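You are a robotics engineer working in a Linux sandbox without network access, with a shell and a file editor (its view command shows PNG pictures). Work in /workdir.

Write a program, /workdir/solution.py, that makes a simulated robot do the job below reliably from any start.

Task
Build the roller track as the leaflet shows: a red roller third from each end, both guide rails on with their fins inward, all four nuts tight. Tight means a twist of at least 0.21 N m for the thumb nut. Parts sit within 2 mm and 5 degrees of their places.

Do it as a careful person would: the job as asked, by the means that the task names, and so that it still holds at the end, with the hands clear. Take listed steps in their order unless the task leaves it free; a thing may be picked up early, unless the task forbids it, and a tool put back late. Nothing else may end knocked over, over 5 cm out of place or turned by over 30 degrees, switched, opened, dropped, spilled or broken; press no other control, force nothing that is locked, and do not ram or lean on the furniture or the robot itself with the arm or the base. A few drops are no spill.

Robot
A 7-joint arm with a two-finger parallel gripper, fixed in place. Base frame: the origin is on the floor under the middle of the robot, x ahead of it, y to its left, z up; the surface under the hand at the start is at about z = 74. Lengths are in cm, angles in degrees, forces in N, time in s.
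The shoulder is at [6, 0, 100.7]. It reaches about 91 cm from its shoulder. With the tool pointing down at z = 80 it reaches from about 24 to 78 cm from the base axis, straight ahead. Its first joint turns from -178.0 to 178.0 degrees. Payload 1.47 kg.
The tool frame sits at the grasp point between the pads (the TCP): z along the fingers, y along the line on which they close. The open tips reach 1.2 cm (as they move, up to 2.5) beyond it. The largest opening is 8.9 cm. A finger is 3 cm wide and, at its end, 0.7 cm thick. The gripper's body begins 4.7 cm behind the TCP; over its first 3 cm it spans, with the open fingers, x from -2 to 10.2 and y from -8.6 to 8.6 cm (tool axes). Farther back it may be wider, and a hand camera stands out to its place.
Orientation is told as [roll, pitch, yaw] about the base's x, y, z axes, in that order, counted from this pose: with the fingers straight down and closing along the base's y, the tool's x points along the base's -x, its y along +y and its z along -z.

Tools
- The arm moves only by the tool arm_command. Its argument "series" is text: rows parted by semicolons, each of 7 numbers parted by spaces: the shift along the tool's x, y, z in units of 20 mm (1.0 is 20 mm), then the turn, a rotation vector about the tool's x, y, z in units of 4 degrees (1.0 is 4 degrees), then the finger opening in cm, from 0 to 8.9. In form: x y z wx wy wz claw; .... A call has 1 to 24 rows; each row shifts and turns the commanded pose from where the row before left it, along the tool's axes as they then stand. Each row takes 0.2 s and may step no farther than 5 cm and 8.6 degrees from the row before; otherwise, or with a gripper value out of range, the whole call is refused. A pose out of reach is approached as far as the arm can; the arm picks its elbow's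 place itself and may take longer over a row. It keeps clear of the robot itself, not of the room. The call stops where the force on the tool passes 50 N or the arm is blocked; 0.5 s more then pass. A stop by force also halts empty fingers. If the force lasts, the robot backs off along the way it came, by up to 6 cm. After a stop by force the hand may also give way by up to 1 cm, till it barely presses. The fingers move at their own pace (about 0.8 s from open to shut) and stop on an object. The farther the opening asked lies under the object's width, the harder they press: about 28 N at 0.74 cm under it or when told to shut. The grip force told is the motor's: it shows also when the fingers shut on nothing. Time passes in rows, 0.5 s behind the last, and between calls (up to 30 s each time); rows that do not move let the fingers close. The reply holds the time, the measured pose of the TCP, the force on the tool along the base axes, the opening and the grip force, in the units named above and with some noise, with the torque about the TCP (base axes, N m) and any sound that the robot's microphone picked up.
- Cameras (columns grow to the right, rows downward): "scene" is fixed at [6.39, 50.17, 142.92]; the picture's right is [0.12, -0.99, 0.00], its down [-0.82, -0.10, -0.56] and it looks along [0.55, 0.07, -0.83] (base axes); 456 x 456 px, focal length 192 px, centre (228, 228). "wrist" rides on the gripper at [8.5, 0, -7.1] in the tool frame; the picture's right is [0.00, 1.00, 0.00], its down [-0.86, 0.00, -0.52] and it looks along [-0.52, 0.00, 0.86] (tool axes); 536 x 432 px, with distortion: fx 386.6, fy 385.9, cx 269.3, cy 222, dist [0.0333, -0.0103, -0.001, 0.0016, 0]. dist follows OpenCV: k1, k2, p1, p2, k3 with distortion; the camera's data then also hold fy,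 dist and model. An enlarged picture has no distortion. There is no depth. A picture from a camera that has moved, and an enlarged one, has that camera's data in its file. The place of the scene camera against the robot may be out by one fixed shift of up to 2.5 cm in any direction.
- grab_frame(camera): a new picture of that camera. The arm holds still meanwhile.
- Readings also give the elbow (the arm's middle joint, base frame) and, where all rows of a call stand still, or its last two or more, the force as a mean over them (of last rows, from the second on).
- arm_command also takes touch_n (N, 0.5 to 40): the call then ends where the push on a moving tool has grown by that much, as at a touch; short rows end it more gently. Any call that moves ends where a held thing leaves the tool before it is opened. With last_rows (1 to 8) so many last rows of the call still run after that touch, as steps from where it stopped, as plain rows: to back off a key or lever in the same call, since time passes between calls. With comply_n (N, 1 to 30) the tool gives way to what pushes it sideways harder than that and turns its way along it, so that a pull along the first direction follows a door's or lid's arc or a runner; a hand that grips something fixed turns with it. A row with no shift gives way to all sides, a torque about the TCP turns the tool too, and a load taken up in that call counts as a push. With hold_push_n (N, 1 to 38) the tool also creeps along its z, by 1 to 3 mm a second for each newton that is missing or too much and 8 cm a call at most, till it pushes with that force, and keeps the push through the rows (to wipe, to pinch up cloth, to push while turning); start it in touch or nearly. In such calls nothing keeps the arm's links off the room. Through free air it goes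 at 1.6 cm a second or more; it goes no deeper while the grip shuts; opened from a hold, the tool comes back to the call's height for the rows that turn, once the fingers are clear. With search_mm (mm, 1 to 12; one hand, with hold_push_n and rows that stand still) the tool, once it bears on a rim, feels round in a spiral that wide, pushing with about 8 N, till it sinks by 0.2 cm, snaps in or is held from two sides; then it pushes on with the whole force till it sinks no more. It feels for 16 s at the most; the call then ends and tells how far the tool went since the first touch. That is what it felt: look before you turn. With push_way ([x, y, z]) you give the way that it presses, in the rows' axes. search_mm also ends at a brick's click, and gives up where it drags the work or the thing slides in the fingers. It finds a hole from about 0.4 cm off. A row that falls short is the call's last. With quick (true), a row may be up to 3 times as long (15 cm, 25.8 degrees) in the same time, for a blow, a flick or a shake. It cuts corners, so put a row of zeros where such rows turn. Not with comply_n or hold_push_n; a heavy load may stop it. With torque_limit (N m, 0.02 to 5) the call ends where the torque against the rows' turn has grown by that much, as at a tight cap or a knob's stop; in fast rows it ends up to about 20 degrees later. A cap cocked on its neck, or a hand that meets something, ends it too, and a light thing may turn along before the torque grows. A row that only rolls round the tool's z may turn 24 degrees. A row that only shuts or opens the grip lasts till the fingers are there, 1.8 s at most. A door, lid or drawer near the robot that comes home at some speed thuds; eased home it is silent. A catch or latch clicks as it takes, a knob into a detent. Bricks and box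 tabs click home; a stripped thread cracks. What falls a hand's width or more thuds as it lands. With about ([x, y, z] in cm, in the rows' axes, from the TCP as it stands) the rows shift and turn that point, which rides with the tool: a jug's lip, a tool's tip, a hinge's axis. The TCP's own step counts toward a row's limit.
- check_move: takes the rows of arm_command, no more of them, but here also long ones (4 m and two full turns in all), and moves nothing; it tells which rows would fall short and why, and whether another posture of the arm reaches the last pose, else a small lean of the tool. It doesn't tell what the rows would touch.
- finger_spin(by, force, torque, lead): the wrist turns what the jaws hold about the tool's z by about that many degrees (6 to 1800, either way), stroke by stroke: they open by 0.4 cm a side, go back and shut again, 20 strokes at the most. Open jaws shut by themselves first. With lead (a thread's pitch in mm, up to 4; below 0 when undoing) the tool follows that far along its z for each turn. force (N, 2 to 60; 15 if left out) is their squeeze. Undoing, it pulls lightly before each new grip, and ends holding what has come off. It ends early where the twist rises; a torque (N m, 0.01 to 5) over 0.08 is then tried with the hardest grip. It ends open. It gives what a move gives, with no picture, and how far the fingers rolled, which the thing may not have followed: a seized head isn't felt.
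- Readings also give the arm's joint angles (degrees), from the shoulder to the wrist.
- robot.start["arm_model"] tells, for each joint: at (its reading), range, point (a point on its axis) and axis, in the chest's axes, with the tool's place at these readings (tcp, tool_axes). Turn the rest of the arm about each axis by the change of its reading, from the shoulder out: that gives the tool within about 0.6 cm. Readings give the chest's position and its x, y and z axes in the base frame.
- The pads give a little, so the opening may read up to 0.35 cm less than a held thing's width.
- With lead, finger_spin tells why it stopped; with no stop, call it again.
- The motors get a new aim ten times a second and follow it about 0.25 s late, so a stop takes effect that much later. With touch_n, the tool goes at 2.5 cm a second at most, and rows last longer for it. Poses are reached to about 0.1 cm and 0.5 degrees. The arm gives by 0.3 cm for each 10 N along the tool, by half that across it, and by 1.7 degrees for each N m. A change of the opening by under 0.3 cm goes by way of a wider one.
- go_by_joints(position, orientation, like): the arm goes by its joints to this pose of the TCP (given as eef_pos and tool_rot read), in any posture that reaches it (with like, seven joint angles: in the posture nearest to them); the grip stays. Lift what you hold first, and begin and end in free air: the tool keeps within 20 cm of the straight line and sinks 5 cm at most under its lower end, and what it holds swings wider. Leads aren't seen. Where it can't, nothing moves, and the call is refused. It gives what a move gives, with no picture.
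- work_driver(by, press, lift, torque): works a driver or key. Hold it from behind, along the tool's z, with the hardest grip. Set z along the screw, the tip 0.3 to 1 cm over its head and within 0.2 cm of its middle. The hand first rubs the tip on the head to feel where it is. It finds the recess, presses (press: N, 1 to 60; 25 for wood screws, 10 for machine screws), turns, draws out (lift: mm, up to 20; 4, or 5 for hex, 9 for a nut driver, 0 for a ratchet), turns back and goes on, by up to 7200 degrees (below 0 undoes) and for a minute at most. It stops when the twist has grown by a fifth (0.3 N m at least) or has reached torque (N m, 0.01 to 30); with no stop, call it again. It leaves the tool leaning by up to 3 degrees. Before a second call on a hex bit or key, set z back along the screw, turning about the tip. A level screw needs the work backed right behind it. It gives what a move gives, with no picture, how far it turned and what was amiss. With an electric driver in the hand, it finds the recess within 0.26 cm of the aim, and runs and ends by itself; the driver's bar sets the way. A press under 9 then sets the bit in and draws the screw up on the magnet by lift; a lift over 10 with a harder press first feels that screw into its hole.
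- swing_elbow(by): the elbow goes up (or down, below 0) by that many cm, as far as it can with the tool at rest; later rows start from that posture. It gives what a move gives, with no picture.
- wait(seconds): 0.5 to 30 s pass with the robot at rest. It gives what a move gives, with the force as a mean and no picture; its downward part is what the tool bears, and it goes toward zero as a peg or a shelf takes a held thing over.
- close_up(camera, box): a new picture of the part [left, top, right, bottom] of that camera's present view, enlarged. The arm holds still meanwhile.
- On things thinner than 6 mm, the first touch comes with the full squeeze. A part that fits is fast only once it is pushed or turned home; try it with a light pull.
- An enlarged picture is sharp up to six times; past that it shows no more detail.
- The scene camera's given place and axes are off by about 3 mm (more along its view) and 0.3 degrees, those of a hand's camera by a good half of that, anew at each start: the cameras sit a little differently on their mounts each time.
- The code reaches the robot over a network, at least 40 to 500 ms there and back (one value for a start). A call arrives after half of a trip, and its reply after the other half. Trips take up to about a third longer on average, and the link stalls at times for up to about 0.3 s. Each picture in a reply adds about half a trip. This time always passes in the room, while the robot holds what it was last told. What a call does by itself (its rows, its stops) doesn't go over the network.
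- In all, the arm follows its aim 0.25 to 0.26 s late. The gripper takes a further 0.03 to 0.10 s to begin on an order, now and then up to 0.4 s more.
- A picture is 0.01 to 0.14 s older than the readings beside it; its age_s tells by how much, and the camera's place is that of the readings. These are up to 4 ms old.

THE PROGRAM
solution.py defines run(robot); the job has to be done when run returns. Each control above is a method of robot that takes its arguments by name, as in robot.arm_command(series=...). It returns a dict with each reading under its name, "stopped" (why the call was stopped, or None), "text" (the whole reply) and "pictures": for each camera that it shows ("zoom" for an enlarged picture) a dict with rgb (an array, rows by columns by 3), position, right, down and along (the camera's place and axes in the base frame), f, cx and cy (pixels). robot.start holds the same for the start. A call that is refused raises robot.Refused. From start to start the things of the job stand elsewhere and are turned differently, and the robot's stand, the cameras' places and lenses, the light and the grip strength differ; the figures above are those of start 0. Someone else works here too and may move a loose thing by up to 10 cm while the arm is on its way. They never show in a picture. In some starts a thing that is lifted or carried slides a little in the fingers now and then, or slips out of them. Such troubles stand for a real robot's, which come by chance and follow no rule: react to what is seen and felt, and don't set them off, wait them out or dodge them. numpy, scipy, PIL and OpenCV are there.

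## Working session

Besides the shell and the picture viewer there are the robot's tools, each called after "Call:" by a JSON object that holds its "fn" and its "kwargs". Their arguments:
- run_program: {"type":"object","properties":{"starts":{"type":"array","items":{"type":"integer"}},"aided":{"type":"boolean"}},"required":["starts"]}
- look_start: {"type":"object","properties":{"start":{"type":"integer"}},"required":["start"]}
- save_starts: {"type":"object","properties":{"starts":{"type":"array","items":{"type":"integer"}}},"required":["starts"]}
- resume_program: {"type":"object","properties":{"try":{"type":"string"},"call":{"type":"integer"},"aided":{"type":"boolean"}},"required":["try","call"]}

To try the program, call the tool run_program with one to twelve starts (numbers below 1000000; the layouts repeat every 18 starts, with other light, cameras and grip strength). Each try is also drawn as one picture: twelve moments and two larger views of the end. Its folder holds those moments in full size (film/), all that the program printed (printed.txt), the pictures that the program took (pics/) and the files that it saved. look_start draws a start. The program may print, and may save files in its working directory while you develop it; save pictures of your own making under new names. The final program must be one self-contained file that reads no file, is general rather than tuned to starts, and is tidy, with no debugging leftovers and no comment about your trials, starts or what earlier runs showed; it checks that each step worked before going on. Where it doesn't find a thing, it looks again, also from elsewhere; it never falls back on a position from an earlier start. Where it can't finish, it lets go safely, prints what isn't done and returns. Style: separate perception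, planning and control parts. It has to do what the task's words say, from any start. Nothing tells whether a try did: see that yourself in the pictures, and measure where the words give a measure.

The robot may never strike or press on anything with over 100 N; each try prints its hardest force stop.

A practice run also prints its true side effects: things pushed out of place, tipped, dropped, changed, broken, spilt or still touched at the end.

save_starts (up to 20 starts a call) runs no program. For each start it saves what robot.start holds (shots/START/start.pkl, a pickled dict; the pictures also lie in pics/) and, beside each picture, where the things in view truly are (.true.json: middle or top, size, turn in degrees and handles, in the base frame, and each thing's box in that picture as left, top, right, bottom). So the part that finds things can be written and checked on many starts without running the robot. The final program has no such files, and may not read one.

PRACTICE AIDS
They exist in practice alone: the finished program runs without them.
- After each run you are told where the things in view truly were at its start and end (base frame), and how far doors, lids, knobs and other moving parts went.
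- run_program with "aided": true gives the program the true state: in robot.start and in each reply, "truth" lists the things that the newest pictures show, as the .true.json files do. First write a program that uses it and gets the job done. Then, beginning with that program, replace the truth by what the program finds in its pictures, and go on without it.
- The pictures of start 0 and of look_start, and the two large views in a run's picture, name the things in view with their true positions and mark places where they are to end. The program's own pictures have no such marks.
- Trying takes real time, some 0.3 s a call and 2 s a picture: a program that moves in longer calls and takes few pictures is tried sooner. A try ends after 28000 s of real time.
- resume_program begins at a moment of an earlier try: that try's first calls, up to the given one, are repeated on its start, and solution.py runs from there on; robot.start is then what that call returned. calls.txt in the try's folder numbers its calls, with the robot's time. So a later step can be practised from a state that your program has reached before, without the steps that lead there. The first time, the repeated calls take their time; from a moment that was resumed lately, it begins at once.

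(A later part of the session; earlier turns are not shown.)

```bash
cd /workdir/dev; cat src/p5_job.py
```

```text
# =============================================================================
# The job
# =============================================================================

ATTEMPTS = 8                       # for each place
TORQUES = (0.3, 0.3, 0.3, 0.26, 0.23)      # N m, by spell of turning; the last ones suit a grip that slips early


class Job:
    """Fills the places one by one, checking each step by sight or touch."""

    def __init__(self, robot):
        self.arm = Arm(robot)
        self.scene, self.stages = None, []
        self.load = None           # the part in the hand, where it was taken from
        self.held = None           # its pose in the tool's axes
        self.failed = []           # grasps that did not work

    def build(self):
        self.locate_frame()
        self.survey()
        for stage in self.stages:
            for _ in range(3):
                for place in self.vacancies(stage):
                    self.fill(place)
                self.review(stage)
                if not self.vacancies(stage):
                    break
            else:
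                raise Setback("parts do not stay in their places")
        self.review(self.all_places())

    def all_places(self):
        return [place for stage in self.stages for place in stage]

    def vacancies(self, among):
        return [place for place in among if not self.scene.has(place)]

    def fill(self, place):
        for attempt in range(ATTEMPTS):
            try:
                REC.note('=====', place.name, attempt)  #DEV
                if attempt:
                    self.take_in(self.look_at(place))
                self.fetch(place)
                if place.kind is NUT:
                    self.seat_nut(place)
                else:
                    self.seat(place)
                self.confirm(place)
                return
            except Setback as setback:
                print(f"{place.name}: {setback}")
                REC.note('SETBACK', str(setback))  #DEV
                self.clear_hand()
        raise Setback(f"gave up on the {place.name}")

    # ---- Moving and looking

    def travel(self, goal):
        if not self.arm.move(*route(self.arm.aim, goal, self.arm.gap, self.scene), rest=2):
            raise Setback("the hand did not get where it was sent")

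    def raise_elbow(self):
        """Brings the elbow back up if it has wandered to one side, or the forearm back if it has rolled over."""
        if abs(self.arm.joints[2]) > 40 or abs(self.arm.joints[4]) > 100:
            above = overview(self.scene.frame, self.arm.mount)
            self.arm.move(*route(self.arm.aim, above, self.arm.gap, self.scene))
            self.arm.swing(above)

    def look(self, goal=None):
        if goal is not None:
            self.arm.opening = OPEN
            self.travel(goal)
        view = self.arm.look()
        view.screens = self.scene.screens()
        return view

    def look_at(self, thing):
        kind = thing.kind
        return self.look(viewpoint(apply(thing.pose, kind.centre), kind.viewing_distance, self.arm.mount, self.scene))

    def take_in(self, view):
        """Updates the scene with what the view shows of the parts that are still needed."""
        self.scene.update(view, dict.fromkeys(place.kind for place in self.vacancies(self.all_places())))

    def locate_frame(self):
        """Sweeps the bench till the frame is in view, then measures it and the camera's mount from several sides."""
        arm, start = self.arm, bearing(self.arm.tool[:3, 3])
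        for azimuth in sorted(range(-90, 121, 30), key=lambda azimuth: abs(azimuth - start)):
            arm.swing(survey_pose(azimuth))
            arm.wait()
            frame = find_frame(arm.look())
            if frame is None:
                continue
            self.scene, views = Scene(frame), []
            for tool in frame_viewpoints(frame, arm.mount):
                arm.move(*route(arm.aim, tool, arm.gap, self.scene), rest=2)
                views.append(arm.look())
            frame, correction, fit = fit_frame(views, frame, (10, 5, 2, 1.5), 0.25)
            REC.note('frame', frame[:3, 3], heading(frame[:, 0]), fit.values, fit.support)  #DEV
            if fit.support > 0.7:
                self.scene, self.stages, arm.correction = Scene(frame), places(frame), correction
                _pk.dump((frame, correction), open('cal.pkl', 'wb'))  #DEV
                return
        raise Setback("the frame is not to be seen")

    def survey(self):
        views = [self.look(tool) for tool in lookouts(self.scene.frame)[:3]]
        self.scene.leaflet = find_leaflet(views, self.scene.frame)
        for view in views:
            view.screens = self.scene.screens()
            self.take_in(view)
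        REC.note('leaflet', None if self.scene.leaflet is None else self.scene.leaflet[:3, 3], [(p.kind.name, p.pose[:3, 3].round(1).tolist(), round(float(p.sureness), 2)) for p in self.scene.parts])  #DEV

    def review(self, among):
        """Looks these places over, and counts as vacant those whose part is not seen there."""
        view = self.look(overview(self.scene.frame, self.arm.mount))
        for place in among:
            if not self.in_place(place, view):
                self.scene.vacate(place)

    def in_place(self, place, view):
        """Whether the view, or failing that a second one with it, shows the part in place; a rail takes two."""
        if place.kind is not RAIL and seen_in_place(place, [view]):
            return True
        return seen_in_place(place, [view, self.look_at(place)])

    def find(self, place):
        """A loose part for the place, with a fresh close view of it."""
        elsewhere = iter(lookouts(self.scene.frame) + [overview(self.scene.frame, self.arm.mount)])
        for _ in range(40):
            hint = choose_part(place, self.scene, self.failed)
            if hint is None:
                lookout = next(elsewhere, None)
                if lookout is None:
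                    break
                self.take_in(self.look(lookout))
                continue
            self.scene.forget(hint)
            view, known = self.look_at(hint), list(self.scene.parts)
            self.take_in(view)
            fresh = [part for part in self.scene.loose(place.kind) if not any(part is old for old in known)]
            REC.note('hint', hint.pose[:3, 3], float(hint.sureness), [(p.pose[:3, 3].round(1).tolist(), round(float(p.sureness), 2)) for p in fresh])  #DEV
            part = min(fresh, key=lambda part: spacing(part.pose, hint.pose), default=None)
            if part is not None and spacing(part.pose, hint.pose) < 1.5:
                if part.sureness > 0.55:
                    return part, view
                self.scene.forget(part)
        raise Setback(f"no loose {place.kind.name} is to be seen")

    def measure(self, part, view):
        """The part as further views show it, from more sides if it lies oddly; None if it is no longer there."""
        grasp, views = self.plan_grasp(part, view), [view]
        if grasp is not None:
            views.append(self.look(hover(grasp.tool, self.scene)))
        placement, plain = refit(part, views, self.scene.bench)
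        if not plain:
            views += [self.look(tool) for tool in side_viewpoints(part, self.arm.mount, self.scene)]
            placement, _ = refit(part, views, self.scene.bench, [placement])
        part = self.scene.replace(part, placement)
        if still_there(part, views[-1]):
            return part
        REC.note('moved')  #DEV
        self.scene.forget(part)
        self.take_in(views[-1])
        return None

    # ---- Taking hold

    def fetch(self, place):
        """Ends with a part for the place in the hand, or with a nut that already sits on the place's stud."""
        for _ in range(7):
            self.raise_elbow()
            part, view = self.find(place)
            part = self.measure(part, view)
            if part is None:
                continue
            if on_stud(part, place):
                return self.scene.forget(part)
            grasp = self.plan_grasp(part, view)
            if grasp is None:
                self.drag(part)
            elif grasp.release is not None:
                self.reposition(part, grasp, view)
            else:
                return self.pick(part, grasp)
        raise Setback("could not get hold of the part")

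    def plan_grasp(self, part, view):
        bench = self.scene.bench
        bare = free_bench(view, part, bench) if part.kind.underside(part.pose) < bench + 0.3 else None
        return choose_grasp(part, self.scene, self.scene.obstacles(but=part), bare, self.failed)

    def pick(self, part, grasp):
        arm = self.arm
        REC.note('grasp', grasp.tool[:3, 3], 'tw', twist(grasp.tool), 'lean', lean_of(grasp.tool), grasp.opening, grasp.cost, grasp.release)  #DEV
        self.failed.append(grasp.tool)
        arm.opening = grasp.opening
        self.travel(hover(grasp.tool, self.scene))
        arm.settle(raised(grasp.tool, 2.0), tolerance=0.07 if part.kind is NUT else 0.12)
        touched = arm.lower(arm.tool[2, 3] - grasp.tool[2, 3], 4, step=0.4)
        if touched and arm.tool[2, 3] - grasp.tool[2, 3] > part.kind.shortfall:
            raise Setback("the fingers met something on the way down")
        arm.grip(0)
        if not arm.holds(part.kind):
            raise Setback("the fingers did not close on the part")
        self.scene.forget(part)
        self.load, self.held = part, squared_up(part.kind, inverse(arm.tool) @ part.pose)
        self.failed.pop()

    def check_load(self):
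        """Notes where to look for the load if it is no longer between the fingers."""
        if self.load is not None and not self.arm.holds(self.load.kind):
            kind, last = self.load.kind, self.arm.tool @ self.held
            self.load = None
            spot = np.r_[apply(last, kind.centre)[:2], self.scene.bench]
            self.scene.parts.append(Part(kind, kind.resting(spot, turn("z", heading(last[:3, 0]))), 1.0))
            raise Setback("the part slipped out of the fingers")

    def drag(self, part):
        """Slides a part that lies too close to something out into the open."""
        arm, drag = self.arm, choose_drag(part, self.scene, self.failed)
        self.failed.append(part.pose if drag is None else drag.tool)
        if drag is None:
            raise Setback("there is no room for the fingers")
        REC.note('drag', drag.tool[:3, 3], drag.shift)  #DEV
        arm.opening = 0
        self.travel(hover(drag.tool, self.scene))
        arm.settle(raised(drag.tool, 2.0), tolerance=0.1)
        if arm.lower(2.4, 3, step=0.2) and arm.tool[2, 3] - drag.tool[2, 3] < 0.3:
            arm.slide(drag.shift, 6)
            self.scene.replace(part, shifted(part.pose, drag.shift))
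        arm.move(hover(arm.aim, self.scene), step=1.5)

    def reposition(self, part, grasp, view):
        """Puts a nut that is far away or not upright down again, nearer or turned towards upright."""
        views = chain([view], (self.look(tool) for tool in margin_viewpoints(self.scene.frame, self.arm.mount)))
        for view in views:
            placement = choose_resting_place(part, grasp, self.scene, free_bench(view, part, self.scene.bench))
            if placement is not None:
                self.pick(part, grasp)
                return self.put_down(placement @ inverse(part.pose) @ grasp.tool @ self.held)
        self.failed.append(grasp.tool)
        raise Setback("there is no free spot for the nut")

    # ---- Putting down

    def carry(self, goal):
        """Takes the load to above the tool pose `goal`."""
        arm = self.arm
        path = carrying_route(arm.aim, goal, self.load.kind, self.held, self.scene)
        REC.hook(self, path)  #DEV
        arrived = arm.move(*path, step=2.1, rest=2)
        self.check_load()
        if not arrived:
            raise Setback("the part did not get where it was sent")

    def approach(self, place, height, points, tolerance):
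        """Brings the load that high over the place, by where the camera shows it in the fingers."""
        arm = self.arm
        self.carry(placing_pose(place, self.held, arm.tool))
        held = fit_held(place.kind, arm.look(), self.held)
        if held is None:
            arm.wait()
            self.check_load()
            raise Setback("the part is not where it should be in the fingers")
        self.held = held
        goal = raised(placing_pose(place, held, arm.tool), height)
        if spacing(goal, arm.aim) > 0.5:
            self.carry(goal)
        arm.settle(goal, apply(held, points), tolerance)
        self.check_load()
        REC.note('miss', apply(inverse(place.pose), apply(arm.tool @ held, points)))  #DEV

    def height_over(self, place):
        return (self.arm.tool @ self.held)[2, 3] - place.pose[2, 3]

    def let_go(self):
        self.arm.grip(self.load.kind.width + 2 * self.load.kind.leeway)
        self.load = None
        self.arm.move(hover(self.arm.aim, self.scene), step=1.5)

    def put_down(self, placement):
        """Leaves the load lying loose at that pose."""
        arm, tool = self.arm, placement @ inverse(self.held)
        self.carry(tool)
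        arm.settle(raised(tool, 1.2), tolerance=0.15)
        arm.lower(1.7, 3)
        self.check_load()
        self.scene.parts.append(self.load._replace(pose=placement))
        self.let_go()

    def press_home(self, place, slack):
        """Lowers the load, a little harder each time that it catches on an edge; tells whether it went home."""
        for push in (4, 7, 7):
            self.arm.lower(self.height_over(place) + 0.3, push)
            self.check_load()
            REC.note('height', self.height_over(place), apply(inverse(place.pose), apply(self.arm.tool @ self.held, place.kind.ends))[[0, -1]])  #DEV
            if self.height_over(place) < slack:
                return True
        return False

    def seat(self, place):
        """Puts a roller into its slots, or a rail over its studs."""
        if place.kind is RAIL:
            height, points, tolerance, slack = 1.9, box((-STUD_X, STUD_X), (0,), (0,)), 0.07, 0.45
        else:
            height, points, tolerance, slack = 1.4, place.kind.ends, 0.08, 0.35
        for _ in range(3):
            self.approach(place, height, points, tolerance)
            if self.press_home(place, slack):
                return self.let_go()
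        raise Setback("the part does not go home")

    def seat_nut(self, place):
        """Sets the nut on its stud, unless it is there already, and screws it down."""
        arm = self.arm
        if self.load is None:
            arm.opening = NUT.width + 1.4
            tool = at_tip(apply(place.pose, (0, 0, ON_STUD + FLOOR_GAP)), hand_rotation(bearing(place.pose[:3, 3])))
            self.travel(hover(tool, self.scene))
            arm.settle(raised(tool, 2.0), tolerance=0.07)
            if arm.lower(2.0, 3, step=0.3):
                raise Setback("the fingers met something on the way down")
        else:
            self.start_nut(place)
        self.tighten(place)

    def start_nut(self, place):
        """Lowers the nut till the stud's tip is in its hole, and leaves the hand in line with the stud."""
        arm = self.arm
        for _ in range(3):
            self.approach(place, 1.3, [(0, 0, 0)], 0.05)
            touched = arm.lower(self.height_over(place) - 0.2, 3, step=0.1)
            self.check_load()
            REC.note('height', self.height_over(place), apply(inverse(place.pose), (arm.tool @ self.held)[:3, 3]))  #DEV
            if touched and (abs(self.height_over(place) - ON_STUD) < 0.13 or arm.feel_in()):
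                self.check_load()
                REC.note('height', self.height_over(place), apply(inverse(place.pose), (arm.tool @ self.held)[:3, 3]))  #DEV
                if self.height_over(place) > 0.35 and spacing(arm.tool @ self.held, place.pose) < 0.55:
                    break
        else:
            raise Setback("the nut does not go onto its stud")
        self.load = None
        if spacing(arm.tool, place.pose) > 0.25:
            arm.grip(NUT.width + 1.2)
            self.centre_on(place)

    def centre_on(self, place):
        tool = self.arm.tool
        self.arm.move(pose((*place.pose[:2, 3], tool[2, 3]), hand_rotation(heading(tool[:3, 0]))))

    def tighten(self, place):
        """Turns the nut till the twist rises, then feels whether it is down on the rail."""
        arm = self.arm
        for torque in TORQUES:
            arm.screw(torque)
            if arm.stopped:
                break
            self.centre_on(place)
        if "torque asked" not in (arm.stopped or ""):
            raise Setback(f"the nut did not get tight: {arm.stopped or 'it goes on turning'}")
        top = at_tip(apply(place.pose, (0, 0, NUT_HEIGHT)), hand_rotation(heading(arm.tool[:3, 0])))
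        arm.move(raised(top, 1.5), step=1.0)
        arm.grip(0)
        touched = arm.lower(2.0, 3)
        excess = arm.tool[2, 3] - top[2, 3]
        REC.note('nut top', excess, touched)  #DEV
        arm.move(hover(arm.aim, self.scene), step=1.5)
        if not touched or excess > 0.25:
            raise Setback("the nut is not down on the rail")

    def confirm(self, place):
        self.arm.grip(OPEN)
        if not self.in_place(place, self.look()):
            raise Setback("the part is not seen in its place")
        self.scene.filled.append(place)

    def clear_hand(self):
        """Puts back what the hand holds, and lifts the hand clear of the work."""
        arm = self.arm
        if self.load is not None:
            try:
                self.put_down(self.load.pose)
            except Setback as setback:
                print(f"{setback} while it was being put back")
        if self.load is not None:
            arm.lower(arm.tool[2, 3] - self.scene.bench, 3, step=0.4)
            self.let_go()
        if self.scene is not None and arm.tool[2, 3] < self.scene.bench + SAFE_HEIGHT - 0.5:
            if arm.opening == 0:
                arm.grip(min(OPEN, arm.gap + 0.6))
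            arm.move(hover(arm.aim, self.scene), step=1.5)

    def report(self):
        if not self.stages:
            return "Not done: nothing has been built."
        left = [place.name for place in self.vacancies(self.all_places())]
        return f"Not done: {', '.join(left)}." if left else "The roller track is built."


def run(robot):
    job = Job(robot)
    for step in (job.build, job.clear_hand):
        try:
            step()
        except Setback as setback:
            print(f"Stopped: {setback}")
    print(job.report())
```

```bash
cd /workdir/dev; cat x_head.py x_cfg.py x_body.py devfoot.py common.py lg.sh build.sh ed.py t_show.py t1.py
```

```text
LAYOUTS={0: [38.72, 38.87], 1: [42.24, 35.29], 2: [44.79, -4.88], 3: [45.78, 24.8], 4: [46.06, 31.76], 5: [27.89, 42.27], 6: [50.21, 0.15], 7: [49.28, 35.38], 8: [42.23, 35.37], 9: [39.05, 31.74], 10: [42.41, 35.04], 11: [49.49, 35.59], 12: [45.8, 31.72], 13: [42.3, 28.25], 14: [42.15, 42.24], 15: [54.72, -5.02], 16: [42.25, 35.28], 17: [45.99, 38.78]}
def layout(job): return min(LAYOUTS,key=lambda i:np.linalg.norm(job.scene.frame[:2,3]-LAYOUTS[i]))
SEED=2; SPAN=(0.45,1.0); LEANS_X=(0,45,55,55); MODES={2:'rollers',6:'rollers'}
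import random
DROPS={}; NOW=[None]
def HOOK(job,path):
    kind=job.load.kind; key=NOW[0]; n=DROPS.get(key,0)
    if n>=LIMIT.get(kind.name,0) or (kind is NUT and tilt(job.load.pose)>30): return
    DROPS[key]=n+1; arm=job.arm
    k=max(2,int(len(path)*random.uniform(*SPAN)))
    arm.move(*path[:k],step=2.1)
    rest=path[k:k+2] or [path[-1]]
    lean=0
    if kind is NUT:
        lean=random.choice(LEANS_X)
        if lean:
            t=raised(pose(arm.aim[:3,3],hand_rotation(heading(arm.aim[:3,0]),lean)),2.0)
            if strain(t)<np.inf and hand_room(t,3,job.scene.obstacles())>0.5: arm.move(t); rest=[t]
    REC.note('DROP',kind.name,k,len(path),'lean',lean,apply(inverse(job.scene.frame),(arm.tool@job.held)[:3,3]))
    arm.move(*rest,step=2.1,opening=arm.gap+1.2)
    arm.grip(0)
    job.check_load()
def _tighten(self,place):
    self.arm.screw(0.3,500); self.arm.move(hover(self.arm.aim,self.scene),step=1.5)
Job.tighten=_tighten
_sip=seen_in_place
def seen_in_place(place,views):
    return _sip(place._replace(pose=raised(place.pose,0.5)) if place.kind is NUT else place,views)
def _build(self):
    global ATTEMPTS, LIMIT
    ATTEMPTS=5
    self.locate_frame(); self.survey()
    i=layout(self); random.seed(SEED+i); mode=MODES.get(i,"rails")
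    if mode=='rollers': todo=self.stages[0]+self.stages[1]; LIMIT={'red roller':1,'black roller':1}
    elif mode=='rails': todo=self.stages[2]; LIMIT={'rail':3}
    else: todo=self.stages[2]+self.stages[3]; LIMIT={'rail':mode=='both','nut':2}
    for place in todo:
        NOW[0]=place.name
        try: self.fill(place)
        except Setback as s: print('GAVE UP',s); self.clear_hand()
    self.review(todo)
Job.build=_build


# ---- development recorder ----
import pickle as _pk, time as _time
class _Rec:
    def __init__(s,robot):
        s.r=robot; s.start=robot.start; s.Refused=robot.Refused; s.n=0; s.log=open('log.txt','w'); s.last=robot.start; s.pics=[]
    def note(s,*a):
        print('#',*[np.round(x,3).tolist() if isinstance(x,(np.ndarray,float)) else x for x in a],file=s.log,flush=True)
    def hook(s,job,path):
        if 'HOOK' in globals(): HOOK(job,path)
    def __getattr__(s,name):
        f=getattr(s.r,name)
        def g(**k):
            s.n+=1
            try: r=f(**k)
            except s.Refused as e:
                print(s.n,name,'REFUSED',e,file=s.log,flush=True); raise
            kk={a:b for a,b in k.items() if a!='series'}
            if 'eef_pos' in r:
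                s.last={a:b for a,b in r.items() if a not in('truth','pictures')}
                extra={a:b for a,b in r.items() if a not in ('truth','pictures','text','t','eef_pos','tool_rot','force','ft_torque','finger_gap','finger_force','joint angles','elbow','chest position','chest axes','stopped',"joints allow a turn about the tool's z of") and not a.startswith('stopped in')}
                print(s.n,name[:6],len(k.get('series','').split(';')),kk or '','t',r['t'],r['eef_pos'],r['tool_rot'],'F',r['force'],'T',r['ft_torque'],'g',r['finger_gap'],r['finger_force'],'J',[round(x) for x in r['joint angles']],(r['stopped'] or '')[:90],extra or '',file=s.log,flush=True)
            else: print(s.n,name,kk,'' if r.get('pictures') else r['text'],file=s.log,flush=True)
            for p in r.get('pictures',{}).values():
                _pk.dump(dict(pic=p,read=s.last,n=s.n),open('p%04d.pkl'%s.n,'wb'))
            return r
        return g
_run=run
def run(robot):
    global REC
    REC=_Rec(robot); np.set_printoptions(suppress=True,linewidth=200)
    _run(REC)
import pickle,sys,glob,time,json
exec(''.join(open(f).read() for f in sorted(glob.glob('/workdir/dev/src/p*.py'))))
def mkview(s):
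    r=s['read']; tool=pose(r['eef_pos'],Rotation.from_euler('xyz',r['tool_rot'],degrees=True).as_matrix()@HAND_DOWN)
    return View(s['pic'],camera_pose(s['pic']),tool,r['finger_gap'])
def survey(i): return [mkview(s) for s in pickle.load(open(f'/workdir/dev/survey/{i}.pkl','rb'))]
def truth(i):
    T={}
    for s in pickle.load(open(f'/workdir/dev/survey/{i}.pkl','rb')):
        for t in s['truth']: T[(t['name'],tuple(t['centre']))]=t
    return list(T.values())
def draw(view,pts,sc=1,im=None,col=(255,0,255),camera=None):
    if im is None: im=cv2.resize(np.uint8(view.rgb[:,:,::-1]),None,fx=sc,fy=sc,interpolation=cv2.INTER_CUBIC)
    for u,v in (view.project(pts,camera)+.5)*sc-.5:
        if 0<=u<im.shape[1]-1 and 0<=v<im.shape[0]-1: im[int(round(v)),int(round(u))]=col
    return im
def tile(ims,cols,out='/workdir/dev/v.png'):
    H=max(i.shape[0] for i in ims);W=max(i.shape[1] for i in ims)
    M=np.zeros(((len(ims)+cols-1)//cols*H,cols*W,3),np.uint8)
    for k,i in enumerate(ims): M[k//cols*H:k//cols*H+i.shape[0],k%cols*W:k%cols*W+i.shape[1]]=i
    cv2.imwrite(out,M)
np.set_printoptions(suppress=True,linewidth=200)
def pics(run): return [pickle.load(open(f,'rb')) for f in sorted(glob.glob(f'/workdir/runs/{run}/p0*.pkl'))]
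class _R:
    def note(s,*a):
        if getattr(s,'on',True): print('#',*[np.round(x,3).tolist() if isinstance(x,(np.ndarray,float)) else x for x in a])
REC=_R()
class Run:
    def __init__(s,run):
        s.dir=f'/workdir/runs/{run}'; s.frame,s.corr=pickle.load(open(s.dir+'/cal.pkl','rb')); s.scene=Scene(s.frame)
    def view(s,n):
        v=mkview(pickle.load(open(f'{s.dir}/p{n:04d}.pkl','rb'))); v.camera=v.camera@s.corr; v.screens=s.scene.screens(); return v
def overlay(v,kind,p,sc=2,im=None):
    pts=apply(p,kind.edges(v,p).points); return draw(v,pts[v.shows(pts)],sc,im)
#!/bin/bash
grep -E "^#|grab_frame" /workdir/runs/$1/log.txt | awk '/grab_frame/{n=$1;next}{print n,$0}' | grep -vE "${2:-held|free|miss|check}" | sed 's/np.float64//g; s/# //' | cut -c1-${3:-170}
#!/bin/bash
# build.sh [experiment file] : core + experiment + recorder
cd /workdir/dev
cat src/p*.py $1 devfoot.py > ../solution.py && python3 -m py_compile ../solution.py
def sub(p,*pairs):
    p='/workdir/dev/src/'+p; s=open(p).read()
    for a,b in zip(pairs[::2],pairs[1::2]):
        assert s.count(a)==1,(p,a,s.count(a)); s=s.replace(a,b)
    open(p,'w').write(s)
def cut(p,start,end,new):
    p='/workdir/dev/src/'+p; s=open(p).read()
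    assert s.count(start)==1,(start,s.count(start)); i=s.index(start); j=s.index(end,i+1) if end else len(s)
    open(p,'w').write(s[:i]+new+s[j:])
from common import *
run=sys.argv[1]; ns=eval(sys.argv[2]); sc=float(sys.argv[3]) if len(sys.argv)>3 else 1
ims=[]
for n in ns:
    s=pickle.load(open(f'../runs/{run}/p{n:04d}.pkl','rb'))
    im=cv2.resize(np.uint8(s['pic']['rgb'][:,:,::-1]),None,fx=sc,fy=sc,interpolation=cv2.INTER_CUBIC).copy()
    cv2.putText(im,str(n),(5,22),0,0.7,(0,0,255),2); ims.append(im)
tile(ims,3 if sc<1.3 else 2)
from common import *
def dbg(S,kind,view):
    for rough in search(kind, view, S.bench):
        guesses = S._guesses(kind, view, rough, [turn("z", yaw) for yaw in kind.turns])
        if not guesses: continue
        placement, fit = fit_part(kind, [view], guesses, np.multiply(kind.spread, LEVEL))
        if kind in ROLLERS and not kind.coloured(view, placement): continue
        s=f'  rough {rough[:2,3].round(1)} level {placement[:3,3].round(1)} sup {fit.support:.2f} gen {kind.genuine(view,placement)}'
        spread = np.multiply(kind.spread, (1, 1, 0.1 if kind is NUT else 1, 1, 1, 1))
        other, better = fit_part(kind, [view], guesses + S._guesses(kind, view, rough, kind.upsets[1:]), spread)
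        print(s,f'| free {other[:3,3].round(1)} tilt {tilt(other):.0f} sup {better.support:.2f} gen {kind.genuine(view,other)} shown {share_shown(kind,view,other):.2f} sharp {sharpness(kind,view,other):.2f} col {kind.coloured(view,other)}')
if __name__=='__main__':
    R=Run('017_start2')
    for n in (41,43,106,126,128,172): print(n); dbg(R.scene,RED_ROLLER,R.view(n))
    R=Run('017_start3')
    for n in (378,428): print(n); dbg(R.scene,NUT,R.view(n))
```

```bash
cd /workdir/dev; ./lg.sh 018_start6 'held|free|miss|check|refit|height' 200 | tail -n 95
```

```text
266 hint [39.974, 24.238, 75.613] 0.971 [([40.0, 24.3, 75.6], 0.96), ([39.8, 30.9, 75.6], 0.99)]
268 grasp [39.985, 24.287, 77.513] tw -34.17 lean 0.0 2.4 0.072 None
268 DROP black roller 11 12 lean 0 [-10.569, -0.99, 6.98]
268 SETBACK the part slipped out of the fingers
268 ===== black roller in slot 2 1
281 hint [39.806, 30.908, 75.613] 0.993 [([39.8, 30.9, 75.6], 0.99)]
283 grasp [39.833, 30.928, 77.513] tw -41.259 lean 0.0 2.4 0.105 None
301 SETBACK the part does not go home
301 ===== black roller in slot 2 2
318 hint [39.833, 30.928, 75.613] 0.985 [([38.8, 31.0, 75.6], 0.99)]
325 grasp [39.047, 31.037, 77.638] tw -41.688 lean 6.387 2.4 0.107 None
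345 ===== black roller in slot 9 0
347 hint [47.695, -34.954, 75.613] 0.978 [([47.7, -34.9, 75.6], 0.98)]
349 grasp [47.695, -34.92, 77.513] tw 54.607 lean 0.0 2.4 0.184 None
349 DROP black roller 8 15 lean 0 [22.989, -1.132, 4.44]
349 SETBACK the part slipped out of the fingers
349 ===== black roller in slot 9 1
363 hint [48.284, -23.679, 75.613] 0.954 [([48.5, -23.2, 75.6], 1.0), ([47.9, -17.9, 75.6], 0.93)]
370 grasp [48.018, -23.374, 78.109] tw 39.882 lean 10.602 2.4 0.098 None
384 ===== black roller in slot 1 0
386 hint [47.924, -17.938, 75.613] 0.933 [([48.0, -17.7, 75.6], 0.88)]
393 grasp [49.536, -17.785, 76.649] tw 18.076 lean 0.073 1.9 5.37 None
393 SETBACK the fingers met something on the way down
393 ===== black roller in slot 1 1
401 hint [48.042, -17.677, 74.709] 0.877 [([47.9, -17.7, 75.6], 0.86)]
408 grasp [46.794, -17.586, 77.065] tw 19.183 lean 30.031 1.9 6.0 None
408 DROP black roller 13 17 lean 0 [-3.92, -0.472, 5.586]
408 SETBACK the part slipped out of the fingers
408 ===== black roller in slot 1 2
425 hint [49.121, 11.96, 75.613] 0.865 []
429 hint [48.683, 12.254, 78.307] 0.974 []
437 hint [49.179, 11.364, 78.307] 0.94 []
441 hint [48.755, 6.006, 78.307] 0.929 []
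449 hint [57.725, -10.141, 75.613] 0.382 []
455 hint [48.868, 11.254, 78.307] 0.95 []
455 SETBACK no loose black roller is to be seen
455 ===== black roller in slot 1 3
461 hint [49.112, 11.309, 78.307] 0.936 []
465 hint [49.163, 11.344, 75.613] 0.89 []
471 hint [48.641, -0.784, 78.307] 0.605 []
475 hint [49.156, 11.334, 78.307] 0.928 []
479 hint [49.72, 6.063, 78.307] 0.965 []
487 hint [57.7, -10.106, 75.613] 0.487 []
493 hint [48.841, 11.244, 78.307] 0.96 []
493 SETBACK no loose black roller is to be seen
493 ===== black roller in slot 1 4
501 hint [49.173, 11.321, 78.307] 0.936 []
505 hint [48.667, 12.217, 78.307] 0.974 []
513 hint [49.175, 11.358, 78.307] 0.94 []
517 hint [49.738, 6.042, 78.307] 0.977 []
525 hint [57.74, -10.08, 75.613] 0.39 []
531 hint [48.849, 11.253, 78.307] 0.93 []
531 SETBACK no loose black roller is to be seen
531 ===== black roller in slot 10 0
535 hint [49.123, 11.307, 78.307] 0.923 []
539 hint [48.68, 12.216, 78.307] 0.974 []
545 hint [48.661, -0.792, 78.307] 0.652 []
549 hint [49.163, 11.333, 78.307] 0.929 []
553 hint [49.724, 6.047, 78.307] 0.966 []
561 hint [57.694, -10.188, 75.613] 0.416 []
567 hint [48.873, 11.279, 78.307] 0.94 []
567 SETBACK no loose black roller is to be seen
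567 ===== black roller in slot 10 1
573 hint [49.104, 11.319, 78.307] 0.936 []
577 hint [48.705, 12.253, 78.307] 0.987 []
585 hint [49.166, 11.361, 78.307] 0.964 []
589 hint [49.709, 6.068, 78.307] 0.966 []
597 hint [57.708, -10.17, 75.613] 0.421 []
603 hint [48.854, 11.247, 78.307] 0.94 []
603 SETBACK no loose black roller is to be seen
603 ===== black roller in slot 10 2
611 hint [49.171, 11.335, 78.307] 0.924 []
615 hint [48.702, 12.221, 78.307] 0.974 []
623 hint [49.188, 11.333, 78.307] 0.94 []
627 hint [49.704, 6.049, 78.307] 0.977 []
635 hint [57.732, -10.086, 75.613] 0.416 []
641 hint [48.859, 11.258, 78.307] 0.92 []
641 SETBACK no loose black roller is to be seen
641 ===== black roller in slot 10 3
647 hint [49.145, 11.984, 75.613] 0.865 []
651 hint [48.694, 12.22, 78.307] 0.961 []
657 hint [48.614, -0.106, 77.328] 0.702 []
661 hint [49.158, 12.076, 75.613] 0.859 []
665 hint [49.69, 6.081, 78.307] 0.966 []
673 hint [57.729, -9.959, 75.613] 0.434 []
679 hint [48.852, 11.245, 78.307] 0.93 []
679 SETBACK no loose black roller is to be seen
679 ===== black roller in slot 10 4
685 hint [49.133, 11.957, 75.613] 0.853 []
689 hint [48.681, 12.193, 78.307] 0.987 []
697 hint [49.162, 11.353, 78.307] 0.928 []
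701 hint [48.734, 6.048, 78.307] 0.928 []
707 hint [57.732, 11.329, 75.603] 0.446 []
715 hint [48.866, 11.253, 78.307] 0.95 []
715 SETBACK no loose black roller is to be seen
```

```bash
cd /workdir/dev; cat ../runs/018_start6/printed.txt | tail -40; ls ../runs/018_start6 | head -20; ls ../runs
```

```text
red roller in slot 3: the part slipped out of the fingers
red roller in slot 8: the part slipped out of the fingers
black roller in slot 5: the part slipped out of the fingers
black roller in slot 6: the part slipped out of the fingers
black roller in slot 4: the part slipped out of the fingers
black roller in slot 7: the part slipped out of the fingers
black roller in slot 7: the fingers met something on the way down
black roller in slot 2: the part slipped out of the fingers
black roller in slot 2: the part does not go home
black roller in slot 9: the part slipped out of the fingers
black roller in slot 1: the fingers met something on the way down
black roller in slot 1: the part slipped out of the fingers
black roller in slot 1: no loose black roller is to be seen
black roller in slot 1: no loose black roller is to be seen
black roller in slot 1: no loose black roller is to be seen
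GAVE UP gave up on the black roller in slot 1
black roller in slot 10: no loose black roller is to be seen
black roller in slot 10: no loose black roller is to be seen
black roller in slot 10: no loose black roller is to be seen
black roller in slot 10: no loose black roller is to be seen
black roller in slot 10: no loose black roller is to be seen
GAVE UP gave up on the black roller in slot 10
Not done: black roller in slot 4, black roller in slot 1, black roller in slot 10, near guide rail, far guide rail, near left nut, near right nut, far left nut, far right nut.
cal.pkl
calls.txt
film
film.png
log.txt
p0003.pkl
p0005.pkl
p0007.pkl
p0009.pkl
p0011.pkl
p0013.pkl
p0015.pkl
p0017.pkl
p0019.pkl
p0021.pkl
p0023.pkl
p0034.pkl
p0036.pkl
p0038.pkl
p0040.pkl
002_start1
003_start2
004_start2
005_start2
006_start2
007_start2
008_start0
008_start1
008_start2
008_start3
008_start4
008_start5
008_start6
008_start7
008_start8
009_start10
009_start11
009_start12
009_start13
009_start14
009_start15
009_start16
009_start17
009_start9
010_start2
010_start6
011_start17
012_start2
013_start2
014_start0
014_start1
014_start5
014_start7
015_start0
015_start1
015_start5
015_start7
016_start0
016_start1
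016_start17
016_start9
017_start15
017_start2
017_start3
017_start8
018_start12
018_start2
018_start6
018_start7
```

```bash
cd /workdir/dev; python3 t_show.py 018_start6 '[281,425,429,441,449,455]' 1
```

```text
(no output)
```

View /workdir/dev/v.png

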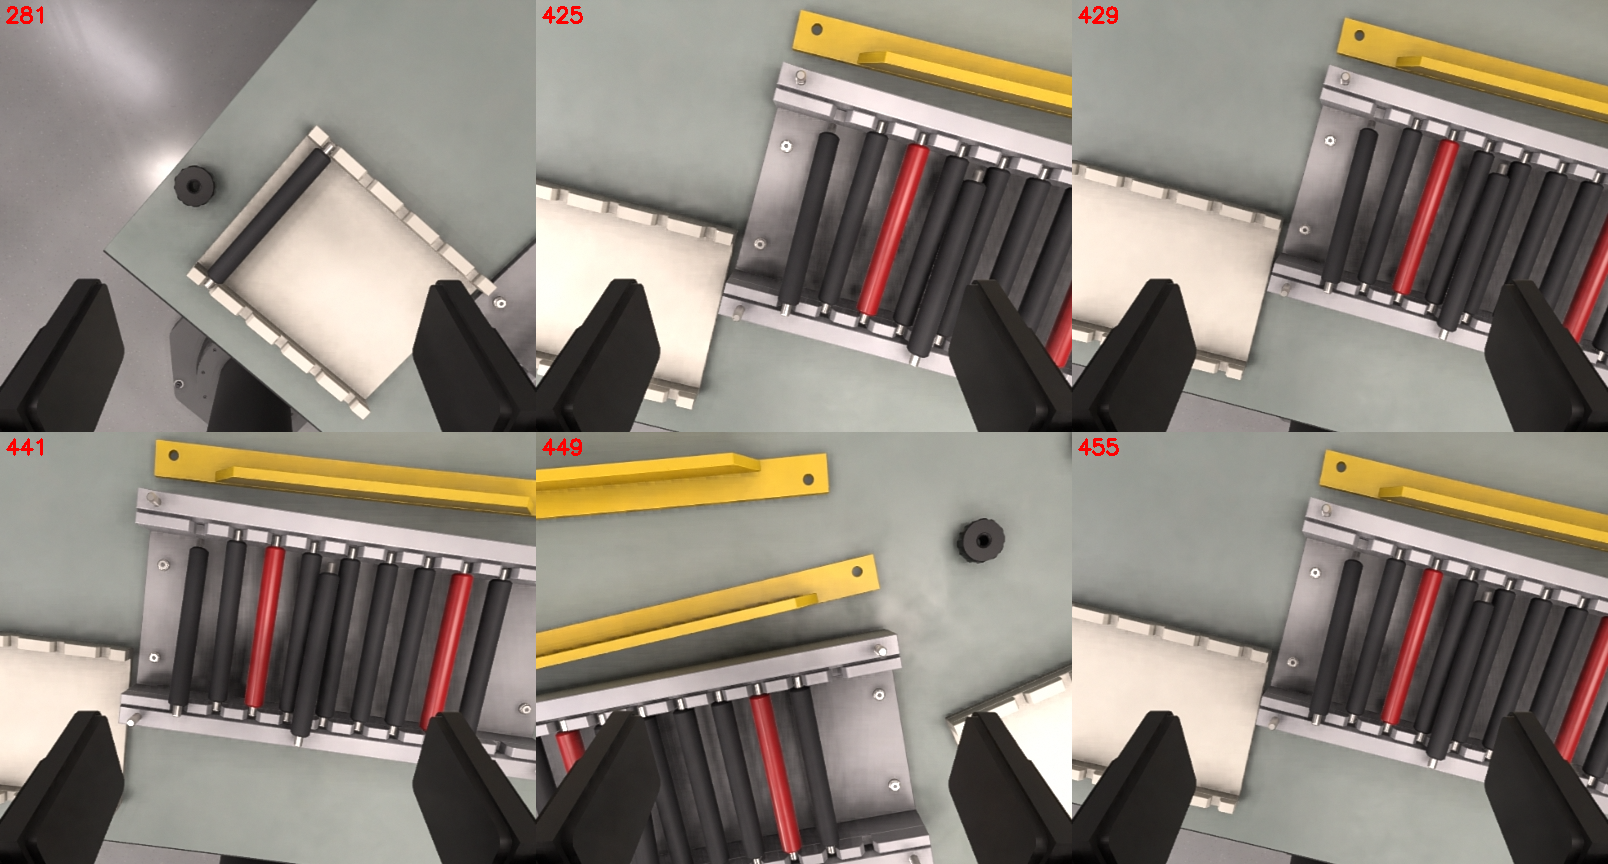

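```bash
cd /workdir/dev; ./lg.sh 018_start2 'held|free|miss|check|height' 200 | head -n 120 | cut -c1-190; ls ../runs/018_start6/p02[6-9]*
```

```text
19 frame [44.765, -4.965, 73.982] -90.103 [0.084, -0.049, -0.523, -0.21, 0.037, 0.057, 0.43, 0.032, 0.021, 0.156] 0.967
25 leaflet [70.194, 3.785, 73.982] [('rail', [62.4, -4.9, 74.0], 0.98), ('rail', [56.5, -4.3, 74.0], 0.92), ('red roller', [39.9, 14.7, 75.6], 0.99), ('black roller', [39.8, 18.0, 75.6], 0.9
25 ===== red roller in slot 3 0
27 hint [39.91, 14.725, 75.582] 0.986 [([39.9, 14.7, 75.6], 0.99)]
29 refit [39.851, 14.652, 75.509] tilt 0.196 dev 0.092
29 grasp [39.867, 14.653, 77.482] tw -22.886 lean 0.0 1.9 1.131 None
29 DROP red roller 5 10 lean 0 [-14.616, -3.118, 6.91]
29 SETBACK the part slipped out of the fingers
29 ===== red roller in slot 3 1
43 hint [46.065, 2.859, 75.582] 1.0 [([46.1, 2.9, 75.6], 1.0)]
45 refit [46.048, 2.917, 75.209] tilt 0.351 dev 0.408
50 refit [46.045, 2.912, 75.194] tilt 0.158 dev 0.404
50 grasp [46.041, 2.908, 77.093] tw 43.469 lean 0.158 2.4 1.534 None
63 ===== red roller in slot 8 0
67 hint [42.864, 6.504, 74.66] 1.0 []
69 hint [34.644, -26.81, 75.582] 1.0 [([34.6, -26.9, 75.6], 0.99)]
71 refit [34.637, -26.892, 75.727] tilt 0.387 dev 0.183
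71 grasp [34.616, -26.888, 77.482] tw 40.835 lean 0.0 1.9 1.275 None
71 DROP red roller 6 12 lean 0 [15.73, -6.022, 6.96]
71 SETBACK the part slipped out of the fingers
71 ===== red roller in slot 8 1
84 hint [40.825, -17.61, 74.66] 1.0 [([38.1, -21.9, 75.6], 0.94)]
86 hint [38.095, -21.873, 75.582] 0.938 [([38.0, -22.1, 75.6], 0.94)]
88 refit [38.088, -21.971, 74.657] tilt 0.259 dev 0.951
93 refit [38.078, -21.962, 74.652] tilt 0.156 dev 0.946
93 grasp [35.085, -22.231, 76.616] tw 42.521 lean 0.156 2.4 3.712 None
93 SETBACK the part slipped out of the fingers
93 ===== red roller in slot 8 2
104 hint [40.907, -17.44, 74.66] 1.0 [([36.7, -22.5, 75.6], 0.96)]
106 hint [36.684, -22.497, 75.582] 0.958 [([36.5, -22.7, 75.6], 0.93)]
108 refit [36.64, -22.613, 74.795] tilt 1.334 dev 0.919
113 refit [36.662, -22.606, 74.681] tilt 0.14 dev 0.914
113 grasp [35.177, -22.786, 76.616] tw 44.904 lean 0.14 2.4 2.974 None
130 ===== black roller in slot 5 0
132 hint [38.657, -16.643, 75.66] 0.39 [([34.5, -30.2, 75.6], 0.99)]
134 hint [39.856, 17.968, 75.582] 0.965 [([39.7, 27.9, 75.6], 0.96), ([39.8, 18.0, 75.6], 0.97), ([39.8, 24.6, 75.6], 0.96), ([39.8, 21.3, 75.6], 0.97)]
136 refit [39.836, 17.983, 75.504] tilt 1.093 dev 0.186
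136 grasp [39.846, 17.985, 77.482] tw -27.537 lean 0.0 1.9 1.144 None
136 DROP black roller 9 14 lean 0 [-10.327, -2.148, 7.01]
136 SETBACK the part slipped out of the fingers
136 ===== black roller in slot 5 1
149 hint [43.566, 1.777, 74.676] 1.0 [([43.2, 5.6, 76.8], 0.88)]
151 hint [43.154, 5.552, 76.784] 0.879 [([43.0, 5.5, 75.6], 0.78)]
153 refit [43.207, 5.503, 76.805] tilt 17.828 dev 2.965
158 refit [43.223, 5.502, 76.888] tilt 18.463 dev 3.109
158 grasp [43.822, 5.443, 78.69] tw -14.299 lean 18.463 2.4 0.117 None
172 ===== black roller in slot 6 0
176 hint [34.463, -30.161, 75.582] 0.986 [([34.5, -30.1, 75.6], 0.96), ([34.2, -36.7, 75.6], 0.99), ([34.1, -40.0, 75.6], 0.99), ([34.3, -33.4, 75.6], 0.98)]
178 refit [34.494, -30.136, 75.57] tilt 0.322 dev 0.043
178 grasp [34.497, -30.137, 77.482] tw 44.098 lean 0.0 1.9 1.434 None
178 DROP black roller 8 15 lean 0 [14.082, -5.454, 7.0]
178 SETBACK the part slipped out of the fingers
178 ===== black roller in slot 6 1
191 hint [40.842, -15.49, 74.676] 1.0 [([42.6, -15.2, 75.6], 0.8)]
193 hint [42.633, -15.176, 75.582] 0.804 [([42.6, -15.2, 75.6], 0.79)]
195 refit [42.742, -15.332, 76.438] tilt 15.165 dev 2.342
200 refit [42.77, -15.354, 76.656] tilt 16.168 dev 2.657
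200 grasp [43.142, -15.73, 78.481] tw -22.857 lean 16.168 2.4 0.032 None
214 ===== black roller in slot 4 0
216 hint [39.763, 24.61, 75.582] 0.957 [([39.8, 24.7, 75.6], 0.96), ([39.7, 28.0, 75.6], 0.96), ([39.8, 21.4, 75.6], 0.98)]
218 refit [39.776, 24.68, 75.457] tilt 1.347 dev 0.258
218 grasp [39.795, 24.682, 77.482] tw -35.812 lean 0.0 1.9 1.255 None
218 DROP black roller 7 16 lean 0 [-20.604, -3.408, 4.38]
218 SETBACK the part slipped out of the fingers
218 ===== black roller in slot 4 1
232 hint [42.185, 12.006, 74.676] 1.0 [([41.3, 15.9, 75.6], 1.0)]
234 hint [41.298, 15.88, 75.582] 1.0 [([41.4, 15.8, 75.6], 1.0), ([39.8, 21.4, 75.6], 0.95), ([39.8, 28.1, 75.6], 0.95)]
236 refit [41.269, 15.802, 75.906] tilt 8.015 dev 1.113
241 refit [41.288, 15.805, 75.949] tilt 8.274 dev 1.181
241 grasp [41.014, 15.806, 77.829] tw -24.159 lean 8.274 2.4 0.219 None
254 ===== black roller in slot 7 0
258 hint [34.347, -33.356, 75.582] 0.979 [([34.1, -40.0, 75.6], 0.99), ([34.4, -33.4, 75.6], 0.97), ([34.2, -36.6, 75.6], 0.96)]
260 refit [34.373, -33.359, 75.615] tilt 0.281 dev 0.061
260 grasp [34.367, -33.358, 77.482] tw 47.073 lean 0.0 1.9 1.279 None
260 DROP black roller 10 16 lean 0 [14.367, -4.336, 6.93]
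260 SETBACK the part slipped out of the fingers
260 ===== black roller in slot 7 1
274 hint [41.894, -15.91, 74.676] 1.0 []
276 hint [34.203, -36.65, 75.582] 0.965 [([34.1, -40.1, 75.6], 0.99), ([34.2, -36.7, 75.6], 0.99)]
278 refit [34.224, -36.671, 75.545] tilt 0.482 dev 0.084
278 grasp [34.231, -36.672, 77.482] tw 49.835 lean 0.0 1.9 1.052 None
290 ===== black roller in slot 2 0
292 hint [39.811, 21.425, 75.582] 0.95 [([39.8, 21.4, 75.6], 0.98), ([39.8, 28.1, 75.6], 0.94)]
294 refit [39.796, 21.412, 75.464] tilt 0.947 dev 0.211
294 grasp [39.814, 21.414, 77.482] tw -32.079 lean 0.0 2.4 0.064 None
294 DROP black roller 10 11 lean 0 [-10.921, -0.428, 6.82]
294 SETBACK the part slipped out of the fingers
294 ===== black roller in slot 2 1
309 hint [39.751, 28.08, 75.582] 0.943 [([39.8, 28.1, 75.6], 0.96)]
311 refit [39.769, 28.113, 75.601] tilt 0.361 dev 0.055
311 grasp [39.771, 28.112, 77.482] tw -39.446 lean 0.0 2.4 0.096 None
340 ===== black roller in slot 9 0
344 hint [34.066, -40.064, 75.582] 0.993 [([34.1, -40.0, 75.6], 0.99)]
346 refit [34.093, -40.022, 75.676] tilt 0.355 dev 0.129
346 grasp [34.079, -40.019, 77.482] tw 52.368 lean 0.0 2.4 0.169 None
346 DROP black roller 15 17 lean 0 [12.394, -1.456, 7.0]
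346 SETBACK the part slipped out of the fingers
346 ===== black roller in slot 9 1
359 hint [41.324, -15.259, 75.582] 0.662 [([44.2, -22.6, 75.6], 0.94), ([41.5, -15.2, 75.6], 0.65)]
361 refit [41.685, -15.321, 76.768] tilt 17.839 dev 2.93
366 refit [41.682, -15.334, 76.812] tilt 17.637 dev 2.953
366 grasp [42.812, -16.991, 78.168] tw -31.127 lean 17.637 2.4 0.81 None
380 ===== black roller in slot 1 0
382 hint [44.17, -22.621, 75.582] 0.943 [([44.0, -22.6, 75.6], 0.94)]
384 refit [44.047, -22.669, 75.027] tilt 3.476 dev 0.897
389 refit [44.047, -22.669, 75.012] tilt 3.466 dev 0.911
389 grasp [44.135, -22.743, 76.909] tw -9.092 lean 3.466 2.4 2.105 None
389 DROP black roller 14 17 lean 0 [-5.747, -0.058, 5.777]
389 SETBACK the part slipped out of the fingers
389 ===== black roller in slot 1 1
402 hint [54.107, -1.247, 75.582] 0.533 [([53.3, 4.1, 75.6], 0.56)]
404 hint [53.285, 4.086, 75.582] 0.562 []
408 hint [44.968, 6.388, 78.276] 0.896 []
426 hint [52.828, -14.939, 75.582] 0.473 []
430 SETBACK no loose black roller is to be seen
430 ===== black roller in slot 1 2
438 hint [44.978, 6.369, 78.276] 0.91 []
448 hint [45.019, 6.287, 78.276] 0.894 []
458 hint [52.843, -14.975, 75.582] 0.486 []
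464 hint [44.747, 6.303, 78.276] 0.95 []
../runs/018_start6/p0264.pkl
../runs/018_start6/p0266.pkl
../runs/018_start6/p0268.pkl
../runs/018_start6/p0279.pkl
../runs/018_start6/p0281.pkl
../runs/018_start6/p0283.pkl
../runs/018_start6/p0289.pkl
../runs/018_start6/p0295.pkl
```

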